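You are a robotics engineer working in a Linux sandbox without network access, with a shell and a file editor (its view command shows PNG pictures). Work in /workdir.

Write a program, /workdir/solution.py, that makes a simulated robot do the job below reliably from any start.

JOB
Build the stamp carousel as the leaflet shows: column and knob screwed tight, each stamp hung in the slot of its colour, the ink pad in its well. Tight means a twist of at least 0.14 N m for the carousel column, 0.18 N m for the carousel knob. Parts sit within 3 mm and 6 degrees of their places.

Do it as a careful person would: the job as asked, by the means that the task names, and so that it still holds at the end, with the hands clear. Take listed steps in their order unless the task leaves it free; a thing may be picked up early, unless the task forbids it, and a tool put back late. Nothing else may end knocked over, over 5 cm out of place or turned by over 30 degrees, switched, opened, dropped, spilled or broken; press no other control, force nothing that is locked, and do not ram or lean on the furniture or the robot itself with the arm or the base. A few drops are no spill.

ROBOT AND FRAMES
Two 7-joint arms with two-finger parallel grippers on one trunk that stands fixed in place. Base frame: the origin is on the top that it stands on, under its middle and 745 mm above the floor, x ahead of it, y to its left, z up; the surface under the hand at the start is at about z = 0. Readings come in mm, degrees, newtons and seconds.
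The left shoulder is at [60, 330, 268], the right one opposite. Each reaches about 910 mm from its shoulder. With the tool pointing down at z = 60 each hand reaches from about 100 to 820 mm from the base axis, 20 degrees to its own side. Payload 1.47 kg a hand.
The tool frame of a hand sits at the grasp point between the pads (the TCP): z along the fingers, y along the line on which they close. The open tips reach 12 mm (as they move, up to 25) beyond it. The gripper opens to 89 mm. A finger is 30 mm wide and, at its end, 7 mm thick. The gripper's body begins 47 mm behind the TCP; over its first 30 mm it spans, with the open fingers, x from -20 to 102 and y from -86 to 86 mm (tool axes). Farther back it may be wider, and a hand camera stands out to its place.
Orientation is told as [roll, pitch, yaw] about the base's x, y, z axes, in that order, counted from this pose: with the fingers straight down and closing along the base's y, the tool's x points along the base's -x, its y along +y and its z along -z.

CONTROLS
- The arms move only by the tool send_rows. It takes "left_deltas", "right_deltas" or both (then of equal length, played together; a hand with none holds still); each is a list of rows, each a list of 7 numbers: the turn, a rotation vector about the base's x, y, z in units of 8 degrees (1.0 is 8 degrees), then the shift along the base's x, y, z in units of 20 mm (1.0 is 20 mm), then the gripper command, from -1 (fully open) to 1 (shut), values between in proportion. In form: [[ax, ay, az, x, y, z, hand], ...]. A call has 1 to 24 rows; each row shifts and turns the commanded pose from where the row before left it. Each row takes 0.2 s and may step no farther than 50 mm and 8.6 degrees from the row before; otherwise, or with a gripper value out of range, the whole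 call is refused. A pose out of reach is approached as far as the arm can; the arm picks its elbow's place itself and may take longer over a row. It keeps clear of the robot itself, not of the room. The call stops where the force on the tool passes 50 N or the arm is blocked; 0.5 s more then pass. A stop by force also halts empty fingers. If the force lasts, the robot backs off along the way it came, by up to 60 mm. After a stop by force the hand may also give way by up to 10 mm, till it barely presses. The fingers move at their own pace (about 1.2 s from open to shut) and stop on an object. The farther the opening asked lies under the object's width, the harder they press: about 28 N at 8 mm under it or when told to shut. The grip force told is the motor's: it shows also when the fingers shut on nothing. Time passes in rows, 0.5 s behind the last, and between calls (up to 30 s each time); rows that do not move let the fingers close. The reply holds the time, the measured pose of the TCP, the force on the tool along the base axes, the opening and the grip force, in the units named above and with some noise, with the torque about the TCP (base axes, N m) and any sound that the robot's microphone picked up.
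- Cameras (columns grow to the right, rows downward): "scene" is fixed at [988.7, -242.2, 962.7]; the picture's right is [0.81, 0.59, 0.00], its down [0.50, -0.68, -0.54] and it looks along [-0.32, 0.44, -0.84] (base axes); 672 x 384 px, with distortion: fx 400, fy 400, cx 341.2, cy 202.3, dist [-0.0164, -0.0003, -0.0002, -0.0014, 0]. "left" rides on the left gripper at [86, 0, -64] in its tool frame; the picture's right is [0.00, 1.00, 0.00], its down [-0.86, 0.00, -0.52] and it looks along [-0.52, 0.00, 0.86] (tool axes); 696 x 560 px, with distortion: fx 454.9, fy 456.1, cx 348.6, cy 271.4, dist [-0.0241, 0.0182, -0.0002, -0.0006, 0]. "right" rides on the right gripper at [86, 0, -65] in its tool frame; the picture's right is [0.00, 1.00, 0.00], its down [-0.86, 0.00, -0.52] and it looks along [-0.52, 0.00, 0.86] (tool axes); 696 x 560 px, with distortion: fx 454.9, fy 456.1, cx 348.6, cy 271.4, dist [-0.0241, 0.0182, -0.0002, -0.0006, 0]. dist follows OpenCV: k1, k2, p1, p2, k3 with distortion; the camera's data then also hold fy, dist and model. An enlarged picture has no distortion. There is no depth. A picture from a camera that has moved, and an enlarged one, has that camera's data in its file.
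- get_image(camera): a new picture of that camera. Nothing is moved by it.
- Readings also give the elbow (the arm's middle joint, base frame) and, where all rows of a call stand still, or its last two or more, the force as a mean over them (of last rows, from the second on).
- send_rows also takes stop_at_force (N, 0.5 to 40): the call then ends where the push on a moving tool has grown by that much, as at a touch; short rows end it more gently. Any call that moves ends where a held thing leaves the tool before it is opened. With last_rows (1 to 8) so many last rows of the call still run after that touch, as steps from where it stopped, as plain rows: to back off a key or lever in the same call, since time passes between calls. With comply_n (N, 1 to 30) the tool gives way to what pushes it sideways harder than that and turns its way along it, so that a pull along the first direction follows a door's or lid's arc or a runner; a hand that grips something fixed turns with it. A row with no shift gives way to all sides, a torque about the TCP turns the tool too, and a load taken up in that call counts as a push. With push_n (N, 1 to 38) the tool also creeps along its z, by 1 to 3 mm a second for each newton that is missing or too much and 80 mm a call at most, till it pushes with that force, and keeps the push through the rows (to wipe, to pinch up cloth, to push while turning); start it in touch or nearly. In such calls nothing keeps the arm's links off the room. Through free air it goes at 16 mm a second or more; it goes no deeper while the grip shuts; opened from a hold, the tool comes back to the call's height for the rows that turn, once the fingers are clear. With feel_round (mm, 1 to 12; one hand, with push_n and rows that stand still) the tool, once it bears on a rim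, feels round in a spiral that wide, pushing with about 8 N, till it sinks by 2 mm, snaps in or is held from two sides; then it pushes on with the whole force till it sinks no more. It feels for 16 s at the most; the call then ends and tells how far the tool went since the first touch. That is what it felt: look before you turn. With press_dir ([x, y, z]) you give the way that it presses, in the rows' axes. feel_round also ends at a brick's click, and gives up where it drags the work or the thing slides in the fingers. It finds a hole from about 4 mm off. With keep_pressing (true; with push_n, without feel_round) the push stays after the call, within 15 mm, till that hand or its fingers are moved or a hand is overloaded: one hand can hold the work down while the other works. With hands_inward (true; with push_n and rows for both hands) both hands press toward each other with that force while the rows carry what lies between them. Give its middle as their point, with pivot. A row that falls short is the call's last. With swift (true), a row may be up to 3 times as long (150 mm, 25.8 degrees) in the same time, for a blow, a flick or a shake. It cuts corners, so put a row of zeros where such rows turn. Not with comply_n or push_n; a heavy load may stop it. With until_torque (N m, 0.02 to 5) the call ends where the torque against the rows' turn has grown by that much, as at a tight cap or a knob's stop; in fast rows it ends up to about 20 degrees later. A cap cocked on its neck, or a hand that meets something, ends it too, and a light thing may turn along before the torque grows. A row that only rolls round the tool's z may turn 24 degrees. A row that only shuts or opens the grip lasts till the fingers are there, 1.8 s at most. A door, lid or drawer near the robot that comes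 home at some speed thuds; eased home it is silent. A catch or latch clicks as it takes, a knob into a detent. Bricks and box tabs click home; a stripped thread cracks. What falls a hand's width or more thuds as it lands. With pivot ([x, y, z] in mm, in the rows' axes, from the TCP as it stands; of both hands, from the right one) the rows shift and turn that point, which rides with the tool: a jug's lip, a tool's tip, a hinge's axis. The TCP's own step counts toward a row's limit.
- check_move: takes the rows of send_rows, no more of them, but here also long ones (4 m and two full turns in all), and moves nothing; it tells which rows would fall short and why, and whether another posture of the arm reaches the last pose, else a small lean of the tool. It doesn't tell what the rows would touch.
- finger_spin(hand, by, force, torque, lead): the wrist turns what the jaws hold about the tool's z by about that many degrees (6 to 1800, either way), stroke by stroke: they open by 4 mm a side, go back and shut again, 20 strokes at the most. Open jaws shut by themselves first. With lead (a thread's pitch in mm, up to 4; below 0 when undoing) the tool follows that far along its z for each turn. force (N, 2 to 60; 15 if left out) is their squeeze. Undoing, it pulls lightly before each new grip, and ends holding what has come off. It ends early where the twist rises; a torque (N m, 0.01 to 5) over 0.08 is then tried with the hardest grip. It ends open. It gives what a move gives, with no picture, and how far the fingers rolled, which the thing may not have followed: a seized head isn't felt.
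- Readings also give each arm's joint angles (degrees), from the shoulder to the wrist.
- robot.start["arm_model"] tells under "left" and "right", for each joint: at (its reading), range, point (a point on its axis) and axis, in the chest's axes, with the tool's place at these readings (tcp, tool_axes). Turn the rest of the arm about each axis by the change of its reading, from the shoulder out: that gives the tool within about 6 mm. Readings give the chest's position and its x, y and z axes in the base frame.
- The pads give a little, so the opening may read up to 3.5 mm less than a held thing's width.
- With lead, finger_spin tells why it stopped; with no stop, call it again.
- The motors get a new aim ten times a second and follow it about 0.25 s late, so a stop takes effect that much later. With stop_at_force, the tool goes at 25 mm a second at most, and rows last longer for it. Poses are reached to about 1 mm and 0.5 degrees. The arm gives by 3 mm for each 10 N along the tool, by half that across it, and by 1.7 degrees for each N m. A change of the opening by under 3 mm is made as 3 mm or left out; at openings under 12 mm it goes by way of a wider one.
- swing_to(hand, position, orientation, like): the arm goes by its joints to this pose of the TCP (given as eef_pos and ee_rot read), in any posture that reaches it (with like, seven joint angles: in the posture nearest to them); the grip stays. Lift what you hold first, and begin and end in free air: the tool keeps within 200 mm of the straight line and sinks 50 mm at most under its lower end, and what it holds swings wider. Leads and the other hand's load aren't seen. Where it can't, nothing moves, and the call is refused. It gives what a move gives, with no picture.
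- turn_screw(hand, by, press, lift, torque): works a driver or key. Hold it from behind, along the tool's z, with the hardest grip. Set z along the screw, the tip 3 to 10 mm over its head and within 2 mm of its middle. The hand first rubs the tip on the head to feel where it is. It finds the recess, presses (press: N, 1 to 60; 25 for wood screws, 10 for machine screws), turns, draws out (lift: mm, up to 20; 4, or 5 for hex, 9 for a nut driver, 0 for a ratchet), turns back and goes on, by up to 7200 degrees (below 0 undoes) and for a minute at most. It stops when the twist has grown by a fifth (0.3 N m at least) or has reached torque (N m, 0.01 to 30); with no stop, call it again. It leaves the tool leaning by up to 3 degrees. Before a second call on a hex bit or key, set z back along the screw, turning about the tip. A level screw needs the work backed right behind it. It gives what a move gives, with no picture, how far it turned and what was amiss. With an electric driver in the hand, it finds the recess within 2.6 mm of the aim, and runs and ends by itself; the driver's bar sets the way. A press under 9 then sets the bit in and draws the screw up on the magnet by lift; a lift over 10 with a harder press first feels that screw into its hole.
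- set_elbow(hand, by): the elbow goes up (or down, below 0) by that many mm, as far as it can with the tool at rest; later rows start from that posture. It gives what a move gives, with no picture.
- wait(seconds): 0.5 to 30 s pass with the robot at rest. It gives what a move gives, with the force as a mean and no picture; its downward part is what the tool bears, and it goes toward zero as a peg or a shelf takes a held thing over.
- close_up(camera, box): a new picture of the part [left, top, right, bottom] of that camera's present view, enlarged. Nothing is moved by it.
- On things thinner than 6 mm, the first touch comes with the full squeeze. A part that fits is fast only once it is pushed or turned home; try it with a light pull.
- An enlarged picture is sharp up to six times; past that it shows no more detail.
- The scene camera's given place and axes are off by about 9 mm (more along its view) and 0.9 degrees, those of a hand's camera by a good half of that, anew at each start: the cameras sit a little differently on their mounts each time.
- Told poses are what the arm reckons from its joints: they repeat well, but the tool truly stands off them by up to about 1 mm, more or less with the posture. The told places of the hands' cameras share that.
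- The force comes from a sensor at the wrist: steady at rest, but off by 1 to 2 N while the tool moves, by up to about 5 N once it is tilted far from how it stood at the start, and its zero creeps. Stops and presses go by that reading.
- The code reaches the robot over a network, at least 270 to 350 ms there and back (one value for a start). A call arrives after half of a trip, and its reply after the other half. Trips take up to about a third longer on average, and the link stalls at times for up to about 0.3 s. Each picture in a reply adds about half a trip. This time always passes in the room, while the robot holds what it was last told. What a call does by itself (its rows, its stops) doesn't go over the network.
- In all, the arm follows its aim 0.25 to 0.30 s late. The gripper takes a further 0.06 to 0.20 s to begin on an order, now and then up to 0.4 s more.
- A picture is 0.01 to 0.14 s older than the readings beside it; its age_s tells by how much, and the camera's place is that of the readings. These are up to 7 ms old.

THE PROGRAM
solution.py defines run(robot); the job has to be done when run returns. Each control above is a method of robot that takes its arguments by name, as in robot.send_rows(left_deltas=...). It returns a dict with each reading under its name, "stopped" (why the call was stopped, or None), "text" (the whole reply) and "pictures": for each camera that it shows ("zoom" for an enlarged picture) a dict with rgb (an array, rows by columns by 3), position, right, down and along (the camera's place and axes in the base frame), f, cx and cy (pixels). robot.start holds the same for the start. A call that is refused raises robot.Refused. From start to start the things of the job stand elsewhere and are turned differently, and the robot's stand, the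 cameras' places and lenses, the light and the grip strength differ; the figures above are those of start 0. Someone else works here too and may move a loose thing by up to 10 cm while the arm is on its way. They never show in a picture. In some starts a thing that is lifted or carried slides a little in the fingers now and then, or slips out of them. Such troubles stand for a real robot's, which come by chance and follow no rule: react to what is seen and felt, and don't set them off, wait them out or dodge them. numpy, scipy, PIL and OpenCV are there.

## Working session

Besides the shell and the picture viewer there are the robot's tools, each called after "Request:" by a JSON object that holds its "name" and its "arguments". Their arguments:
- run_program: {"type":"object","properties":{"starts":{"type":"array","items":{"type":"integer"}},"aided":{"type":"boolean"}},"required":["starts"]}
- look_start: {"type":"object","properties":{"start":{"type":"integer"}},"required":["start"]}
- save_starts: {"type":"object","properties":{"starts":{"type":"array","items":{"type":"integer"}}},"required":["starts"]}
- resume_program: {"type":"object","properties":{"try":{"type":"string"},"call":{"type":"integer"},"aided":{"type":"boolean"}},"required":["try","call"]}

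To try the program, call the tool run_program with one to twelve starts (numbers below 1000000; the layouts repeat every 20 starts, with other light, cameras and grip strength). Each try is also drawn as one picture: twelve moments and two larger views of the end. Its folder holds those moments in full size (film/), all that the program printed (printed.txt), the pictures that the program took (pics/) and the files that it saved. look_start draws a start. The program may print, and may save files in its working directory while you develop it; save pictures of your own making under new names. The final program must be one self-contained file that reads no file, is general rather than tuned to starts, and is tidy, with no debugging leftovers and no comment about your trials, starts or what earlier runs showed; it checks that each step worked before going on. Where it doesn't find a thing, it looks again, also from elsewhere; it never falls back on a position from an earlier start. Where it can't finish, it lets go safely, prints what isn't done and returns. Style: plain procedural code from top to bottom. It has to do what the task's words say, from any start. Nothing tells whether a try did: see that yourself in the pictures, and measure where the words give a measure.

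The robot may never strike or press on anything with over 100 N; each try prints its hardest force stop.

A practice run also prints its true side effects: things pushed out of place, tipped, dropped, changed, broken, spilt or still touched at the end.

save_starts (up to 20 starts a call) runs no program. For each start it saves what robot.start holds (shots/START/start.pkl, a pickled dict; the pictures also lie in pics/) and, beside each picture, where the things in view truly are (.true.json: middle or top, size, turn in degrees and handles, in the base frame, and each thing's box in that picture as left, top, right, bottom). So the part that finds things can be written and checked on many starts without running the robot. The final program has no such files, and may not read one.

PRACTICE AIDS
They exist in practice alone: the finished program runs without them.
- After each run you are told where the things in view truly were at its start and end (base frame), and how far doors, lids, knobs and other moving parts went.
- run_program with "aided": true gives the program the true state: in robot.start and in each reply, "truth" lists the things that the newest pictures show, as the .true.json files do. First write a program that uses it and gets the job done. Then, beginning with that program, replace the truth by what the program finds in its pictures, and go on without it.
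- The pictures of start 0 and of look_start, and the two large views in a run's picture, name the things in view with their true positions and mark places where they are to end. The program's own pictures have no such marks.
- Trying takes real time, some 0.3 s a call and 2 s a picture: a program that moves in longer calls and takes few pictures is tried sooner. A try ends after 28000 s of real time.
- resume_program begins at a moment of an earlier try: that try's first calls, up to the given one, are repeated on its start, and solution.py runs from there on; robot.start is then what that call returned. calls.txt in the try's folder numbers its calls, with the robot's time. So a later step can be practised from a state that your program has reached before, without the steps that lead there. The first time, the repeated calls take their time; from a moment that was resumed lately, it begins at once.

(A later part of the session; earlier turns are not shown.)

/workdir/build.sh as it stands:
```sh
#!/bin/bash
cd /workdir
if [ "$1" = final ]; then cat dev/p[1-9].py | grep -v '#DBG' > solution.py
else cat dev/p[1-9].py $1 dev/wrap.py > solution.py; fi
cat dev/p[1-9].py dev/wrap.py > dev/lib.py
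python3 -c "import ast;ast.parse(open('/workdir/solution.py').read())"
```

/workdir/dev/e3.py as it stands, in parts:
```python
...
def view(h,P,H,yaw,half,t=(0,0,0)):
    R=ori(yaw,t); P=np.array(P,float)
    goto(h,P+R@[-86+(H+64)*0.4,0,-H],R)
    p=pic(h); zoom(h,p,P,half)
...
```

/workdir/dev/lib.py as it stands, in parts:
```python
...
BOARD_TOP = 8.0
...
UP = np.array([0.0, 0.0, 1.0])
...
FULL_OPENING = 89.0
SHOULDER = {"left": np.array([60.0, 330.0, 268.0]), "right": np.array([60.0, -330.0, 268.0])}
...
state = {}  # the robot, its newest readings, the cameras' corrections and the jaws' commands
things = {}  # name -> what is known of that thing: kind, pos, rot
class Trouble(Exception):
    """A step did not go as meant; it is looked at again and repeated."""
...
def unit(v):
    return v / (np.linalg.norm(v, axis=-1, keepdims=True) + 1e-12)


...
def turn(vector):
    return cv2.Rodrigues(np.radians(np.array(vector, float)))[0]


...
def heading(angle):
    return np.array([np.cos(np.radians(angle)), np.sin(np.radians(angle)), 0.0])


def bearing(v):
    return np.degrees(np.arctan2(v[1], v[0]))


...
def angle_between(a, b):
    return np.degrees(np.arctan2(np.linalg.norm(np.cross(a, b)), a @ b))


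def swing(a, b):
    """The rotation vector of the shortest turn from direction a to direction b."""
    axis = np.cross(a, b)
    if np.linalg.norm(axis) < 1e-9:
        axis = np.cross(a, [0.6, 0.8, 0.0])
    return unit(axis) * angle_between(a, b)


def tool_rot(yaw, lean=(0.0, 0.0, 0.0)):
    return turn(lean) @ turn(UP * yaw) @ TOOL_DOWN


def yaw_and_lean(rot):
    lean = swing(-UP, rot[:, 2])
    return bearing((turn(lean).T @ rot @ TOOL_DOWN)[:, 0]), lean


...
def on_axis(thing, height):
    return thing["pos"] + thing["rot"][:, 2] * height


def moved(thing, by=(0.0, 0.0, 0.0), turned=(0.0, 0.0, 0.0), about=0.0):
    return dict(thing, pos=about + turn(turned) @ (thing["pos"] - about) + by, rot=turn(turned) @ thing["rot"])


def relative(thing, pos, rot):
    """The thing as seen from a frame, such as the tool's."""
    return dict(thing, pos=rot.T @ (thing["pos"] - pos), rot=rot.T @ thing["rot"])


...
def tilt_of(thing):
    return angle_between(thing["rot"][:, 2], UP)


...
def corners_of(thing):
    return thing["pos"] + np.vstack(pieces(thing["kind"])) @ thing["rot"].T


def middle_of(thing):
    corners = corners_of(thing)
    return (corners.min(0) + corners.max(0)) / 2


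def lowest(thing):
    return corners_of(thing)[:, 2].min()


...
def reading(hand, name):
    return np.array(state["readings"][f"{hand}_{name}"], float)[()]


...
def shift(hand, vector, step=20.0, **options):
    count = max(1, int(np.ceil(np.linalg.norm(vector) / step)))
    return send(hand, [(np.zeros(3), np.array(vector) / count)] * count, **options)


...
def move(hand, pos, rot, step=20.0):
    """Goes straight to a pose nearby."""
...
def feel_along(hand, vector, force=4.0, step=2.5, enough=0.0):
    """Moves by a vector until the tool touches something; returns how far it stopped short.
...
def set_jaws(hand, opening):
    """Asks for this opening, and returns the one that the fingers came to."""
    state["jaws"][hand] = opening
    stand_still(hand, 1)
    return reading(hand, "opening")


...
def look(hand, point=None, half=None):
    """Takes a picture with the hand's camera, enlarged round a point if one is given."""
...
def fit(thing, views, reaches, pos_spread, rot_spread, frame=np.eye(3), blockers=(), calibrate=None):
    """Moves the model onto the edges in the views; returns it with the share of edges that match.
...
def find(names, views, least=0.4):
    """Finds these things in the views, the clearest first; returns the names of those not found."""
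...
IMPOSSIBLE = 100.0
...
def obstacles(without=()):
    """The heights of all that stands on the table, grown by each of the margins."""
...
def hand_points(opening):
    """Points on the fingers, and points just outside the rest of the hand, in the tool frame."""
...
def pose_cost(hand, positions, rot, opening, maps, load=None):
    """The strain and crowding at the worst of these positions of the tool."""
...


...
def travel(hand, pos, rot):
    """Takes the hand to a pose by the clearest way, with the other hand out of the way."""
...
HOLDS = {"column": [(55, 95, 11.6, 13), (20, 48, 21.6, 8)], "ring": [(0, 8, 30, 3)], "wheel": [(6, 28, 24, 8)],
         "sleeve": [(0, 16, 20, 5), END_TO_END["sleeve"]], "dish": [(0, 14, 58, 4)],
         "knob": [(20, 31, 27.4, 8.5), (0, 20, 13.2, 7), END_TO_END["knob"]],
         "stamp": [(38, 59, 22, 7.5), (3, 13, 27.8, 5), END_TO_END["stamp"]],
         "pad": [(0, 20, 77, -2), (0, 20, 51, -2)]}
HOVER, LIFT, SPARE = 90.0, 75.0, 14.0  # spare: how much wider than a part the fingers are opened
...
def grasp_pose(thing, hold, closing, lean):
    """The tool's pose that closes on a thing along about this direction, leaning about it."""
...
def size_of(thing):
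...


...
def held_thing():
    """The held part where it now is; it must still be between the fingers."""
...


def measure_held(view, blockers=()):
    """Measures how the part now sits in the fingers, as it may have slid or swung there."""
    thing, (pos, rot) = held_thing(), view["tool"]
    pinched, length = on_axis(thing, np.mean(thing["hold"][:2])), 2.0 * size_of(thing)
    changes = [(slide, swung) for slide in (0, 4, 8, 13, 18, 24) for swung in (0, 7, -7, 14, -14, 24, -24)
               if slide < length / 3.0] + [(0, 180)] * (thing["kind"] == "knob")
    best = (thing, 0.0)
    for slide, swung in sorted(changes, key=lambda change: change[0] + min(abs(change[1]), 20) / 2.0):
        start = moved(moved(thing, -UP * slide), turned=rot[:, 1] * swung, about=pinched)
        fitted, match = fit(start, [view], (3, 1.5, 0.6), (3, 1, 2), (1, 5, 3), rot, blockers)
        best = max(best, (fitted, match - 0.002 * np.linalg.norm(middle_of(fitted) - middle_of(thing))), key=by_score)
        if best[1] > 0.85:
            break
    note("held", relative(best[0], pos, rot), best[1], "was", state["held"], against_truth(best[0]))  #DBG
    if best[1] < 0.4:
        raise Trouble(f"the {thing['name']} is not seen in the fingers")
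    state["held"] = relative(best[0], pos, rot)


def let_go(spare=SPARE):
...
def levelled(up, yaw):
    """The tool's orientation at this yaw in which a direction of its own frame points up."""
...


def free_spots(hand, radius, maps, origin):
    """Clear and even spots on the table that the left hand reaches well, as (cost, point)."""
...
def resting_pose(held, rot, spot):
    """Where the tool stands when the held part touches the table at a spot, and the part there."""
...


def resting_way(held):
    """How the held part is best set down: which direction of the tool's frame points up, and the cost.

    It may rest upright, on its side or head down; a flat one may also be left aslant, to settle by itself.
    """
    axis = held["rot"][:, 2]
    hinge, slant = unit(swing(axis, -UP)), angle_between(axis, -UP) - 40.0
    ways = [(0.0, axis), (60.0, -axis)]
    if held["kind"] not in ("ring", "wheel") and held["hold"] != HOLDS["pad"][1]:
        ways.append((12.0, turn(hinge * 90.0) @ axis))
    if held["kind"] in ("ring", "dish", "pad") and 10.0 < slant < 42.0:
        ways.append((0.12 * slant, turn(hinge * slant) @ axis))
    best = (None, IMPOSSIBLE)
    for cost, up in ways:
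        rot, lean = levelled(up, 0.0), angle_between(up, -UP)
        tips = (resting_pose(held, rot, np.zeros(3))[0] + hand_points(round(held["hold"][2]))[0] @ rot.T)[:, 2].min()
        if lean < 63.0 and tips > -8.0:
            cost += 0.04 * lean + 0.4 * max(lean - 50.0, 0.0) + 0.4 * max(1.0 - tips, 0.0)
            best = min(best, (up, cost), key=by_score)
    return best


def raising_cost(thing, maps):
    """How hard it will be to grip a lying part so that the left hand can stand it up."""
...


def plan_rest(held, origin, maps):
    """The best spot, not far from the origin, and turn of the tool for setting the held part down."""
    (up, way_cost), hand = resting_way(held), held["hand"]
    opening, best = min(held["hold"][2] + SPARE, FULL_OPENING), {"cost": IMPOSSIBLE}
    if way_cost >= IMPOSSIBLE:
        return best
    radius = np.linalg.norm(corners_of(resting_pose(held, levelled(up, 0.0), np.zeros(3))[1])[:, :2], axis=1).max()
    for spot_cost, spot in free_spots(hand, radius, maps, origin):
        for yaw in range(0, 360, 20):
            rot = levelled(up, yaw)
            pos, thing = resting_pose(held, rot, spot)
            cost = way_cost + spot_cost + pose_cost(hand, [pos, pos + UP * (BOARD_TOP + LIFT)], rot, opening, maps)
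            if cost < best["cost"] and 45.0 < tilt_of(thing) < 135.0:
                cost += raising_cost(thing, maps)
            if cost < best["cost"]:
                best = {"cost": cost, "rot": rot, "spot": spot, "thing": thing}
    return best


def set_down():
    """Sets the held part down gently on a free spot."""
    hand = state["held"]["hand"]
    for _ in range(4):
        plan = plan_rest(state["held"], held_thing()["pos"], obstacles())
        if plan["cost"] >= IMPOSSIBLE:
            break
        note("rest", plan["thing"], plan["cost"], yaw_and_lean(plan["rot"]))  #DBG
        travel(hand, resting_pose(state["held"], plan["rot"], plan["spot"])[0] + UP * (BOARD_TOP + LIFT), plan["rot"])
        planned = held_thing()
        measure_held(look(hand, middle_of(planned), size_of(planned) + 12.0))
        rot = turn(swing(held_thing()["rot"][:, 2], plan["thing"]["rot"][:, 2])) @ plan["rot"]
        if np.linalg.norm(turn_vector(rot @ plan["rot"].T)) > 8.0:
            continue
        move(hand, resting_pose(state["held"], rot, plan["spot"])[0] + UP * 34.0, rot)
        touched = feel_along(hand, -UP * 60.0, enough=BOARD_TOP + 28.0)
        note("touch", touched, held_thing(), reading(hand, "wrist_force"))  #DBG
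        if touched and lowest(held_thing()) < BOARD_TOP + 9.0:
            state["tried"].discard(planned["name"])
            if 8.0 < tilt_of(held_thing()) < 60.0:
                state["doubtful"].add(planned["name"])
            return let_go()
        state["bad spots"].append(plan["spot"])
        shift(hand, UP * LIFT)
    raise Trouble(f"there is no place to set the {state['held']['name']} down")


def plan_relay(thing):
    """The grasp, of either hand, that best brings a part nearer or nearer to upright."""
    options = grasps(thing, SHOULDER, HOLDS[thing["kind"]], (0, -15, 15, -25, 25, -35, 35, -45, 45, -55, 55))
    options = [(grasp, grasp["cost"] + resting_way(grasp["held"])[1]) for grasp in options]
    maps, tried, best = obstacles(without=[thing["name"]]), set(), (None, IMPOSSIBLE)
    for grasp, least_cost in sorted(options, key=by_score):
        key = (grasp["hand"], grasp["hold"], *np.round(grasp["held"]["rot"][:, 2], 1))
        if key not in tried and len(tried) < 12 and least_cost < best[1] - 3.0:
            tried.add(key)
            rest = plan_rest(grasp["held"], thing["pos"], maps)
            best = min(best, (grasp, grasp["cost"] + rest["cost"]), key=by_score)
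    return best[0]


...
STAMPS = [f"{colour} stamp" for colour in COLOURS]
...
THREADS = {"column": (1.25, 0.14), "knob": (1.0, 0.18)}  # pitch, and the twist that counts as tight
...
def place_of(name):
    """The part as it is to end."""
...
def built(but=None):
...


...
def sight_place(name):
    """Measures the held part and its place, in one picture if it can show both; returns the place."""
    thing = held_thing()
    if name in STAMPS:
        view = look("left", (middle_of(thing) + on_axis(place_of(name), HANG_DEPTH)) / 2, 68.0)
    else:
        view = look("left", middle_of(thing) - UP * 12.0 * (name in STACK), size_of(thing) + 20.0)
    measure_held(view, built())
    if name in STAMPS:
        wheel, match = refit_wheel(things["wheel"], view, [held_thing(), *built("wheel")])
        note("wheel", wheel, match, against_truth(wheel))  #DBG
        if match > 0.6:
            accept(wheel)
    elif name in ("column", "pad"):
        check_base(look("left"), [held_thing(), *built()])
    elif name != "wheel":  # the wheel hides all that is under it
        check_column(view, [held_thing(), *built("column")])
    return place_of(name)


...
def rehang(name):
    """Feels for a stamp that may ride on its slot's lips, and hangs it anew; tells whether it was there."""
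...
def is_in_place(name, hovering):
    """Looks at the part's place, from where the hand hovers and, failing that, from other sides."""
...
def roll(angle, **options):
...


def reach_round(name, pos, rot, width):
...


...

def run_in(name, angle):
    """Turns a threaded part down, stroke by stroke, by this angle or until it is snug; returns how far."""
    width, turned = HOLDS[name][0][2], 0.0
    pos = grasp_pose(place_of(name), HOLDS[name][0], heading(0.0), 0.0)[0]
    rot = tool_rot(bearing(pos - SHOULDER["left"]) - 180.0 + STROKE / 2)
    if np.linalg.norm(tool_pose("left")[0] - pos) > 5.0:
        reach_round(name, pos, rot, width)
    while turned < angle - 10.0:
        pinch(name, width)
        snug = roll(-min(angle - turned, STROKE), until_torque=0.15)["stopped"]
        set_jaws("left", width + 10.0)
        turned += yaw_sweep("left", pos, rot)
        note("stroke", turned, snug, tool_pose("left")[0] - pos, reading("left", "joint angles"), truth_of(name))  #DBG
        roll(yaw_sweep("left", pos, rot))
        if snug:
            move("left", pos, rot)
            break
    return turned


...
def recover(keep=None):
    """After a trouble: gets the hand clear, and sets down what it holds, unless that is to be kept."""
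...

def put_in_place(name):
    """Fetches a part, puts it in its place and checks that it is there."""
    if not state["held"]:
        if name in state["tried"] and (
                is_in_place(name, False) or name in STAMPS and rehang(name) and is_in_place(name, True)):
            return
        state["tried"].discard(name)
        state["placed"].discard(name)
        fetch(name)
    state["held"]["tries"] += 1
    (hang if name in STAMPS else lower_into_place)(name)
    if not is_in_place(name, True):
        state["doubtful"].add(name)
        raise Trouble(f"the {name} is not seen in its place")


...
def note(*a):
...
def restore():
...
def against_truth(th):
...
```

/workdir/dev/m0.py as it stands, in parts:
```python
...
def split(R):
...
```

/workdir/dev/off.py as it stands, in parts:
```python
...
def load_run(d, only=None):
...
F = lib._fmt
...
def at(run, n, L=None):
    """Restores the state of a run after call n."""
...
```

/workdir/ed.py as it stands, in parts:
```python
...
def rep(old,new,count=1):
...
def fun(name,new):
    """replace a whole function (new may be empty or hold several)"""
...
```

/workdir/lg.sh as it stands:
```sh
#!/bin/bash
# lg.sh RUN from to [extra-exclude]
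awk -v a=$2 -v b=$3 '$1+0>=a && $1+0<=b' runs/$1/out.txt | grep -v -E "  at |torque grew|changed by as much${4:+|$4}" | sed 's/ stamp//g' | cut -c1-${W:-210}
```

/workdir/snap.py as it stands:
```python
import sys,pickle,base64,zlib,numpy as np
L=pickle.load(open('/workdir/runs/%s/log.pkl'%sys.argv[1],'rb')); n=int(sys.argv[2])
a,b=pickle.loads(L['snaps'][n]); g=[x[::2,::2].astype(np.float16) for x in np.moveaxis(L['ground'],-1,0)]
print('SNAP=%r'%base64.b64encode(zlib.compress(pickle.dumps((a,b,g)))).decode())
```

```bash
cd /workdir && W=190 ./lg.sh 040_start717 0 1000;  W=190 ./lg.sh 033_start403 40 54;  W=190 ./lg.sh 033_start403 78 110
```

```text
200 531s in place? <knob [551.4 216.6 124.3] t1.3>4 y31.0> 0.54 0.84 3.08 [2.1 2.1 -0.7] E[-1.2 -0.4 -6.7] t18 y80.0
200 531s first False T[553.0, 217.0, 147.0] y80.0 t18
206 542s pinched 27.70 [0.5 -0.1 -0.5] T[553.0, 217.0, 147.0] y80.0 t18
208 544s opened T[553.0, 217.0, 147.0] y81.0 t18
211 550s pinched 27.70 [1.2 0.4 0.1] T[550.0, 214.0, 147.0] y80.0 t0
213 553s opened T[550.0, 214.0, 147.0] y80.0 t0
215 555s in place? <knob [549.7 213.9 129.9] t1.6>-47 y31.6> 0.95 0.90 0.57 [0.3 -0.5 4.9] E[-0.0 -0.4 -1.1] t0 y80.0
215 555s found <knob [549.3 214.4 129.9] t0.0>24 y31.6> E[-0.7 0.4 -1.1] t0 y80.0
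215 555s True T[550.0, 214.0, 147.0] y80.0 t0
221 569s stroke 280.11 None [-0.0 -0.4 -0.4] [3.7 10.0 10.1 115.4 -2.2 54.6 -138.4] T[550.0, 214.0, 146.0] y160.0 t0
225 580s stroke 560.32 None [-0.1 -0.2 -0.2] [4.9 9.7 8.7 115.7 -1.7 54.2 -139.0] T[550.0, 214.0, 145.0] y-121.0 t0
229 591s stroke 840.03 None [-0.0 -0.0 -0.1] [7.4 9.7 6.2 115.7 -1.4 54.2 -138.7] T[550.0, 214.0, 145.0] y-40.0 t0
233 603s stroke 1120.24 None [0.2 -0.0 -0.4] [3.8 9.7 9.9 115.9 -1.9 53.9 -138.9] T[550.0, 214.0, 144.0] y40.0 t0
237 614s stroke 1400.25 None [0.5 0.3 -0.6] [5.2 9.8 8.3 115.8 -1.4 54.0 -139.1] T[550.0, 214.0, 143.0] y120.0 t0
241 625s stroke 1680.36 None [-0.1 -0.1 -0.8] [7.2 9.5 6.3 116.1 -1.1 53.8 -139.4] T[550.0, 214.0, 142.0] y-160.0 t0
245 637s stroke 1960.07 None [-0.1 -0.0 -0.6] [3.5 9.5 10.2 116.3 -2.0 53.5 -138.3] T[550.0, 214.0, 141.0] y-80.0 t0
249 646s stroke 2135.28 None [0.1 0.5 -0.6] [13.5 9.8 -0.3 115.6 0.4 54.4 -35.6] T[550.0, 214.0, 141.0] y105.0 t0
278 698s twists [0.0 2.0 1.0 2.0 3.0 7.0 11.0 16.0 20.9 19.9 19.9 21.6 22.8 16.0 19.0 14.0 19.9 23.0 20.9 16.0 13.0 20.0 23.0 22.0 14.0 20.0] rest -0.04 -0.04 T[550.0, 214.0, 141.0] y69.0 t0
282 708s top knob 4.10 0.10 T[550.0, 214.0, 141.0] y69.0 t0
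284 710s T[550.0, 214.0, 141.0] y69.0 t0
284 710s real 267.34 cpu 2.16
40 119s gripped column 0.00 12.00 25.80
44 127s held <column [-0.3 -0.4 87.2] t179.6>-134 y-44.5> 0.88 was <column [-0.4 0.1 87.5] t179.8>63 y-44.6> 
45 127s base <base [598.3 270.6 0.0] t0.0>-130 y-80.4> 0.89 [-0.9 -0.1 0.0]
45 127s found <base [598.3 270.6 0.0] t0.0>-130 y-80.4> 1.00 
48 133s lowered 15.44 9.44 [-0.5 0.6 -2.3] 
49 151s    >> send_rows the left tool went since the first touch: [-3.5, -1.2, -1.4]
51 153s lowered 13.83 7.84 [-0.4 0.5 -1.9] 
52 171s    >> send_rows the left tool went since the first touch: [1.6, -0.9, -1.7]
54 173s lowered 12.14 6.14 [-0.6 0.2 -2.0] 
79 237s doubt <column [588.7 310.1 27.9] t0.7>-118 y43.5> [<column [585.7 305.1 17.3] t0.0>-30 y43.4> 0.14] 
79 237s found <column [563.0 299.3 10.8] t90.0>-153 y117.3> 0.70 
79 237s plan column relay left [55 95 11.60 13] -35 8.91 [479.6 256.2 32.8] [27.35 [16.1 -31.1 0.0]]
79 237s   way 11.54 37
82 257s doubt <column [563.0 299.3 10.8] t90.0>-153 y117.3> [<column [565.4 302.5 10.8] t90.0>-151 y118.5> 0.17] 
82 257s not found [[column [<column [573.1 309.2 28.0] t90.0>-152 y-62.2> 0.49]]]
83 257s seen <column [574.2 310.1 28.0] t90.0>-152 y-61.9> 0.67 was <column [563.0 299.3 10.8] t90.0>-153 y117.3> 
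83 257s found <column [574.2 310.1 28.0] t90.0>-152 y-61.9> 1.00 
86 269s gripped column 0.00 12.00 25.90
88 272s rest <column [518.0 -34.0 0.0] t0.0>40 y48.3> 9.29 [-140.00 [35.4 -42.0 0.0]]
91 282s held <column [-56.6 0.2 63.8] t124.4>-0 y-14.6> 0.60 was <column [-55.4 0.8 64.3] t125.1>-0 y-14.2> 
93 288s touch 28.30 <column [517.8 -34.2 2.3] t0.1>13 y48.6> [1.3 0.3 0.2]
96 292s plan column direct left [55 95 11.60 13] 0 0.01 [518.0 -34.2 89.3] [165.00 [-0.0 0.1 0.0]]
99 298s seen <column [517.7 -33.3 8.0] t0.0>43 y54.2> 0.85 was <column [517.8 -34.2 2.3] t0.1>13 y48.6> 
99 298s found <column [517.7 -33.3 8.0] t0.0>43 y54.2> 1.00 
102 305s gripped column 0.00 12.00 25.60
105 309s    >> set_elbow left hand out of reach, approached as far as the arm can: row 1
107 314s held <column [-0.8 -0.4 87.4] t179.2>25 y-69.3> 0.64 was <column [-0.5 0.0 88.2] t179.9>45 y-69.3> 
108 314s base <base [598.5 270.4 0.0] t0.0>-113 y-80.5> 0.97 [0.1 -0.2 0.0]
108 314s found <base [598.5 270.4 0.0] t0.0>-113 y-80.5> 1.00 
110 320s lowered 7.02 1.02 [0.7 0.4 -2.7] 
```

```bash
cd /workdir
cat > dev/t61.py <<'E'
import glob, re, numpy as np
rows = []
for f in sorted(glob.glob('/workdir/runs/0[2-4]*_start*/out.txt')):
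    if int(f.split('/')[3][:3]) < 26: continue
    t = open(f).read(); g = re.findall(r'gripped (?:column|ring|wheel) \S+ \S+ (\S+)', t)
    k = t.find('gripped knob')
    tw = lambda s: [np.array(x.split(), float) for x in re.findall(r'twists \[(.*?)\]', s)]
    if g and k > 0 and tw(t[k:]):
        d = lambda L: ' '.join('%.0f/%.0f(%d)' % (((x[1:] + x[:-1]) / 2).max(), x.max(), len(x)) for x in L)
        rows.append((np.median(np.array(g, float)), f.split('/')[3], d(tw(t[:k])), d(tw(t[k:]))))
for r in sorted(rows): print('%.1f %s col %s | knob %s' % r)
E
python3 dev/t61.py
```

```text
20.6 026_start119 col 20/22(13) | knob 18/20(26) 20/22(26)
21.9 032_start301 col 16/19(13) | knob 21/21(26)
21.9 036_start511 col 21/23(9) | knob 25/27(14)
22.3 039_start714 col 19/20(13) | knob 21/21(26)
22.6 031_start220 col 20/21(8) | knob 23/24(26)
22.6 033_start409 col 19/20(13) | knob 20/22(26)
22.8 033_start406 col 16/17(13) | knob 24/24(26)
22.9 032_start220 col 21/21(8) | knob 25/26(21)
22.9 036_start505 col 18/19(13) | knob 25/26(14)
23.6 026_start105 col 23/25(13) | knob 20/22(26)
24.7 033_start410 col 23/25(11) | knob 20/21(26)
25.2 026_start101 col 22/22(8) | knob 24/26(26)
25.3 033_start407 col 15/17(13) 17/18(13) | knob 18/20(26) 18/18(26) 18/21(26) 21/22(26)
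25.7 026_start108 col 25/31(8) | knob 21/21(26)
25.9 033_start403 col 27/29(11) | knob 24/26(12)
27.2 036_start508 col 20/21(8) | knob 24/25(11)
27.5 031_start107 col 17/18(13) | knob 25/27(15)
27.6 032_start318 col 18/18(13) | knob 20/22(26)
27.8 031_start102 col 19/22(13) | knob 21/23(26)
27.8 031_start236 col 22/22(7) | knob 26/27(13)
27.8 032_start310 col 20/22(11) | knob 25/28(23)
27.9 033_start413 col 21/22(7) | knob 27/28(12)
27.9 031_start214 col 18/18(13) | knob 26/26(13)
27.9 032_start304 col 21/22(6) | knob 24/25(26)
27.9 032_start305 col 23/28(7) | knob 24/25(25)
27.9 032_start308 col 22/23(12) | knob 26/28(15)
27.9 036_start504 col 21/22(9) | knob 26/28(11)
27.9 036_start514 col 20/23(12) | knob 24/25(26)
27.9 036_start515 col 21/24(8) | knob 24/24(26)
27.9 036_start517 col 22/24(10) | knob 22/24(26)
27.9 036_start518 col 22/22(7) | knob 25/28(11)
28.0 031_start103 col 20/20(10) | knob 25/25(17)
28.0 031_start117 col 26/28(6) | knob 29/31(16)
28.0 031_start232 col 20/21(13) | knob 25/25(11)
28.0 031_start251 col 23/25(6) | knob 24/24(16)
28.0 033_start400 col 19/25(13) | knob 24/24(24)
28.0 039_start704 col 23/25(8) | knob 24/25(14)
28.1 026_start104 col 21/23(7) | knob 22/24(26)
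28.1 032_start315 col 20/21(7) | knob 24/25(17)
28.1 033_start416 col 24/25(13) | knob 20/23(26)
28.1 036_start501 col 23/23(7) | knob 26/28(11)
28.1 036_start512 col 23/24(10) | knob 24/25(18)
28.1 039_start717 col 21/22(11) | knob 19/19(26) 22/25(26)
28.2 033_start419 col 20/21(12) | knob 23/24(26)
28.3 032_start113 col 23/24(7) | knob 24/25(22)
28.3 032_start251 col 20/23(7) | knob 25/26(12)
28.4 033_start402 col 20/23(9) | knob 26/27(18)
```

```bash
cd /workdir && cat ed.py && mkdir -p bak040 && cp dev/p?.py bak040/ && cat > /tmp/e.py <<'E'
import sys; sys.path.insert(0, '/workdir')
from ed import *
fun('measure_held', '''def measure_held(view, blockers=()):
    """Measures how the part now sits in the fingers, as it may have slid or swung; tells whether it is seen."""
    thing, (pos, rot) = held_thing(), view["tool"]
    height, length = np.mean(thing["hold"][:2]), 2.0 * size_of(thing)
    changes = [(slide, swung) for slide in (0, 4, 8, 13, 18, 24) for swung in (0, 7, -7, 14, -14, 24, -24)
               if slide < length / 3.0] + [(0, 180)] * (thing["kind"] == "knob")
    best, pinched = (thing, 0.0), on_axis(thing, height)
    for slide, swung in sorted(changes, key=lambda change: change[0] + min(abs(change[1]), 20) / 2.0):
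        start = moved(moved(thing, -UP * slide), turned=rot[:, 1] * swung, about=pinched)
        fitted, match = fit(start, [view], (3, 1.5, 0.6), (3, 1, 2), (1, 5, 3), rot, blockers)
        doubt = min(0.008 * np.linalg.norm(on_axis(fitted, height) - pinched), 0.1)
        best = max(best, (fitted, match - doubt), key=by_score)
        if best[1] > 0.85:
            break
    note("held", relative(best[0], pos, rot), best[1], "was", state["held"], against_truth(best[0]))  #DBG
    if best[1] > 0.4:
        state["held"] = relative(best[0], pos, rot)
    return best[1] > 0.4
''')
rep('''    measure_held(view, built())
''', '''    if not measure_held(view, built()):
        raise Trouble(f"the {name} is not seen in the fingers")
''')
fun('resting_way', '''def resting_ways(held):
    """The ways to set the held part down, the best first: which direction of the tool's frame points up, and the cost.

    It may rest upright, on its side or head down. It may also be left aslant, to settle by itself:
    readily if it is flat, and otherwise only where nothing else will do.
    """
    axis = held["rot"][:, 2]
    hinge, slant = unit(swing(axis, -UP)), angle_between(axis, -UP)
    tilts = [(0.0, 0.0), (180.0, 60.0)]
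    if held["kind"] not in ("ring", "wheel") and held["hold"] != HOLDS["pad"][1]:
        tilts.append((90.0, 12.0))
    tilts += [(tilt + by * np.sign(slant - tilt), cost + 30.0 + by / 2) for tilt, cost in tilts for by in (15, 30, 45)]
    if held["kind"] in ("ring", "dish", "pad") and 50.0 < slant < 82.0:
        tilts.append((slant - 40.0, 0.12 * (slant - 40.0)))
    ways, fingers = [(-UP, 80.0)], hand_points(round(held["hold"][2]))[0]
    for tilt, cost in tilts:
        up, lean = turn(hinge * tilt) @ axis, abs(tilt - slant)
        if lean < 63.0:
            rot = levelled(up, 0.0)
            tips = (resting_pose(held, rot, np.zeros(3))[0] + fingers @ rot.T)[:, 2].min()
            ways.append((up, cost + 0.04 * lean + 0.4 * max(lean - 50.0, 0.0)
                         + 0.4 * max(1.0 - tips, 0.0) + 60.0 * (tips < -8.0)))
    return sorted(ways, key=by_score)
''')
fun('plan_rest', '''def plan_rest(held, origin, maps):
    """The best spot, not far from the origin, and turn of the tool for setting the held part down."""
    hand, opening, best = held["hand"], min(held["hold"][2] + SPARE, FULL_OPENING), {"cost": IMPOSSIBLE}
    for up, way_cost in resting_ways(held):
        if way_cost >= best["cost"]:
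            break
        outline = corners_of(resting_pose(held, levelled(up, 0.0), np.zeros(3))[1])[:, :2]
        for spot_cost, spot in free_spots(hand, np.linalg.norm(outline, axis=1).max(), maps, origin):
            for yaw in range(0, 360, 20):
                rot = levelled(up, yaw)
                pos, thing = resting_pose(held, rot, spot)
                cost = way_cost + spot_cost + pose_cost(hand, [pos, pos + UP * (BOARD_TOP + LIFT)], rot, opening, maps)
                if cost < best["cost"] and 45.0 < tilt_of(thing) < 135.0:
                    cost += min(raising_cost(thing, maps), 25.0)
                if cost < best["cost"]:
                    best = {"cost": cost, "rot": rot, "spot": spot, "thing": thing}
    return best
''')
fun('set_down', '''def set_down():
    """Sets the held part down gently on a free spot; where it touches too early, on another."""
    hand, name = state["held"]["hand"], state["held"]["name"]
    for attempt in range(5):
        plan = plan_rest(state["held"], held_thing()["pos"], obstacles())
        if plan["cost"] >= IMPOSSIBLE:
            break
        note("rest", plan["thing"], plan["cost"], yaw_and_lean(plan["rot"]))  #DBG
        travel(hand, resting_pose(state["held"], plan["rot"], plan["spot"])[0] + UP * (BOARD_TOP + LIFT), plan["rot"])
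        seen = measure_held(look(hand, middle_of(held_thing()), size_of(held_thing()) + 12.0))
        amiss = swing(held_thing()["rot"][:, 2], plan["thing"]["rot"][:, 2])
        if np.linalg.norm(amiss) > 8.0:
            continue
        rot, height = turn(amiss) @ plan["rot"], 34.0 if seen else LIFT
        move(hand, resting_pose(state["held"], rot, plan["spot"])[0] + UP * height, rot)
        touched = feel_along(hand, -UP * (height + 26.0), enough=BOARD_TOP + 28.0)
        note("touch", touched, held_thing(), reading(hand, "wrist_force"))  #DBG
        if touched and lowest(held_thing()) < BOARD_TOP + 9.0 * max(attempt, 1):
            state["tried"].discard(name)
            if not seen or 8.0 < tilt_of(held_thing()) % 90.0 < 82.0:
                state["doubtful"].add(name)
            return let_go()
        state["bad spots"].append(plan["spot"])
        shift(hand, UP * LIFT)
    raise Trouble(f"there is no place to set the {name} down")
''')
rep('resting_way(grasp["held"])[1])', 'resting_ways(grasp["held"])[0][1])')
rep('''def run_in(name, angle):''', '''def stand_upright(name):
    """Pinches from two sides a threaded part that may lean on its stud; tells whether it was there."""
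    width, pos = HOLDS[name][0][2], grasp_pose(place_of(name), HOLDS[name][0], heading(0.0), 0.0)[0]
    reach_round(name, pos, tool_rot(bearing(pos - SHOULDER["left"]) - 270.0), FULL_OPENING - SPARE)
    for angle in (0.0, 90.0, 90.0):
        roll(angle)
        is_there = abs(set_jaws("left", 0.0) - width) < 4.0
        set_jaws("left", FULL_OPENING)
    shift("left", UP * LIFT)
    return is_there


def run_in(name, angle):''')
rep('''        if name in state["tried"] and (
                is_in_place(name, False) or name in STAMPS and rehang(name) and is_in_place(name, True)):
            return
''', '''        if name in state["tried"] and (is_in_place(name, False) or set_right(name) and is_in_place(name, True)):
            return
''')
rep('''def put_in_place(name):''', '''def set_right(name):
    """Sets a part right that may sit askew in its place; tells whether it was felt there."""
    return name in STAMPS and rehang(name) or name in THREADS and stand_upright(name)


def put_in_place(name):''')
E
python3 /tmp/e.py && ./build.sh && cd dev && cat > t62.py <<'E'
from off import *
import time
state['verbose'] = False
for run in sys.argv[1:]:
    L, V, T = load_run('/workdir/runs/' + run)
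    lines = [l for l in open('/workdir/runs/%s/out.txt' % run) if ' held <' in l]
    for l in lines:
        n = int(l.split()[0]); v = next(v for v in V if v['n'] == n)
        at(run, n, L); old = state['held']
        at(run, n - 1, L); state['readings'] = L['log'][n - 1][2]; t = time.time()
        ok = measure_held(v, built()); new = state['held']
        d, a = np.linalg.norm(new['pos'] - old['pos']), angle_between(new['rot'][:, 2], old['rot'][:, 2])
        if d > 0.3 or a > 1 or not ok: print(run, n, ok, F(new), 'before', F(old), '%.1fs' % (time.time() - t))
    print(run, len(lines))
at('039_start714', 452); t = time.time(); p = plan_rest(state['held'], np.array([550, 500, 0.]), obstacles()); print(p['cost'], F(p['thing']), time.time() - t)
E
python3 t62.py 039_start714 039_start704 039_start717
```

```text
"""helpers to edit the source parts"""
import re,glob
def rep(old,new,count=1):
    hits=[p for p in sorted(glob.glob('/workdir/dev/p[1-9].py')) if old in open(p).read()]
    assert len(hits)==1,(hits,old)
    s=open(hits[0]).read(); assert s.count(old)==count,(s.count(old),old); open(hits[0],'w').write(s.replace(old,new))
def fun(name,new):
    """replace a whole function (new may be empty or hold several)"""
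    for p in sorted(glob.glob('/workdir/dev/p[1-9].py')):
        s=open(p).read(); m=re.search(r'^def %s\(.*?(?=^\S|\Z)'%name,s,re.S|re.M)
        if m:
            m=re.search(r'^def %s\(.*?\n(?:(?:[ \t].*)?\n)*'%name,s if s.endswith('\n') else s+'\n',re.M)
            body=m.group(0); tail=body[len(body.rstrip('\n')):]
            open(p,'w').write(s[:m.start()]+(new.strip('\n')+tail if new.strip() else '')+s[m.end():]); return
    raise KeyError(name)
039_start714 389 True <pink stamp [0.1 0.4 65.9] t178.9>174 y30.4> before <pink stamp [-0.3 0.4 66.4] t179.0>166 y30.4> 2.8s
039_start714 452 True <orange stamp [44.5 0.6 -5.9] t60.7>-180 y-3.6> before <orange stamp [43.8 0.4 -8.5] t42.6>179 y-3.2> 0.4s
039_start714 16
039_start704 20
039_start717 20
55.828367486446155 <orange stamp [551.8 552.4 25.8] t105.0>121 y-53.3> 1.6641619205474854
```

```bash
cd /workdir && cat > dev/e41.py <<'E'

def main():
    restore()
    state["troubled"] = True
    state["doubtful"].add("knob")
    note(sorted(state["placed"]), sorted(state["tried"]))
    recover()
    put_in_place("knob")
    note(things["knob"], sorted(state["doubtful"]))
E
(cat dev/e41.py; python3 snap.py 039_start717 199) > dev/_e.py && ./build.sh dev/_e.py
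```

```text
(no output)
```

Request:
{"name": "resume_program", "arguments": {"try": "038_start717", "call": 207, "aided": true}}

```text
start 717: the program ran to its end; ended at 579 s after 23 calls; force stops 0; side effects: none; picture: runs/041_start717/film.png
truly, at the start (base frame, mm): stamp carousel base middle [588.0, 238.0, 16.0], turned 31.0 degrees; bearing ring middle [590.0, 20.0, 21.0], turned 0.0 degrees; red office stamp middle [708.0, 677.0, 30.0], turned 127.0 degrees; orange office stamp middle [633.0, 601.0, 38.0], turned 23.0 degrees; yellow office stamp middle [508.0, 643.0, 38.0], turned 67.0 degrees; green office stamp middle [745.0, 568.0, 13.0], turned -97.0 degrees; teal office stamp middle [654.0, 485.0, 38.0], turned 49.0 degrees; blue office stamp middle [714.0, 492.0, 30.0], turned -77.0 degrees; purple office stamp middle [645.0, 555.0, 38.0], turned 90.0 degrees; pink office stamp middle [568.0, 593.0, 38.0], turned -57.0 degrees; slotted wheel middle [472.0, -103.0, 22.0], turned 100.0 degrees; spacer sleeve middle [573.0, -224.0, 8.0], turned -5.0 degrees; clip dish middle [666.0, -191.0, 14.0], turned 0.0 degrees; blue ink pad tin middle [410.0, 543.0, 18.0], turned -166.0 degrees; carousel column middle [435.0, 20.0, 67.0], turned 0.0 degrees; carousel knob middle [636.0, -132.0, 24.0], turned -13.0 degrees
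truly, at the end (base frame, mm): stamp carousel base middle [588.0, 238.0, 16.0], turned 31.0 degrees; red office stamp middle [708.0, 677.0, 30.0], turned 127.0 degrees; orange office stamp middle [633.0, 601.0, 38.0], turned 23.0 degrees; yellow office stamp middle [508.0, 643.0, 38.0], turned 67.0 degrees; green office stamp middle [745.0, 568.0, 13.0], turned -97.0 degrees; teal office stamp middle [654.0, 485.0, 38.0], turned 49.0 degrees; blue office stamp middle [714.0, 492.0, 30.0], turned -77.0 degrees; purple office stamp middle [645.0, 555.0, 38.0], turned 90.0 degrees; pink office stamp middle [568.0, 593.0, 38.0], turned -57.0 degrees; slotted wheel middle [550.0, 214.0, 90.0], turned 30.0 degrees; clip dish middle [550.0, 214.0, 128.0], turned 62.0 degrees; blue ink pad tin middle [410.0, 543.0, 18.0], turned -166.0 degrees; carousel knob middle [550.0, 214.0, 147.0], turned 92.0 degrees; stamp carousel leaflet middle [260.0, 245.0, 133.0], turned 90.0 degrees; carousel parts board middle [540.0, -65.0, 10.0], turned 90.0 degrees; stamp board middle [540.0, 555.0, 4.0], turned 90.0 degrees
```

```bash
cd /workdir && W=190 ./lg.sh 041_start717 0 1000; ./build.sh; cat chk2.py
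```

```text
199 531s [column dish ring sleeve wheel] [column dish knob ring sleeve wheel]
203 536s in place? <knob [549.3 214.4 130.6] t0.9>164 y31.6> 0.32 0.54 0.07 [-0.1 -0.1 5.6] E[-4.0 -2.6 -0.4] t18 y80.0
205 541s in place? <knob [550.5 214.9 133.7] t1.6>52 y31.6> 0.32 0.59 2.96 [1.2 0.5 8.7] E[-2.2 -1.8 2.7] t18 y80.0
208 549s in place? <knob [549.8 214.1 134.8] t1.0>-25 y31.6> 0.30 0.45 3.82 [0.4 -0.3 9.8] E[-3.0 -3.0 3.8] t18 y80.0
222 578s in place? <knob [549.5 214.1 131.0] t1.4>-83 y31.5> 0.92 0.96 0.30 [0.1 -0.3 6.0] E[-0.5 -0.2 0.0] t0 y92.0
222 578s found <knob [549.3 214.4 131.0] t0.0>24 y31.6> E[-0.7 0.4 0.0] t0 y92.0
222 578s <knob [549.3 214.4 131.0] t0.0>24 y31.6> []
222 578s real 42.73 cpu 1.89
"""lines: start baseyaw wheelx wheely wheelyaw  red(x y) orange yellow green teal blue purple pink"""
import sys,numpy as np
for l in sys.stdin:
    v=list(map(float,l.split()))
    if not v: continue
    s,by,wx,wy,wa=v[:5]; P=np.array(v[5:]).reshape(8,2)-[wx,wy]; a=np.radians(wa+45*(np.arange(8)-2))
    r=P[:,0]*np.cos(a)+P[:,1]*np.sin(a); t=-P[:,0]*np.sin(a)+P[:,1]*np.cos(a)
    print(int(s),'wheel-base %.0f  r %.1f..%.1f  |t|<=%.1f'%((wa-by+180)%360-180,r.min(),r.max(),abs(t).max()))
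```

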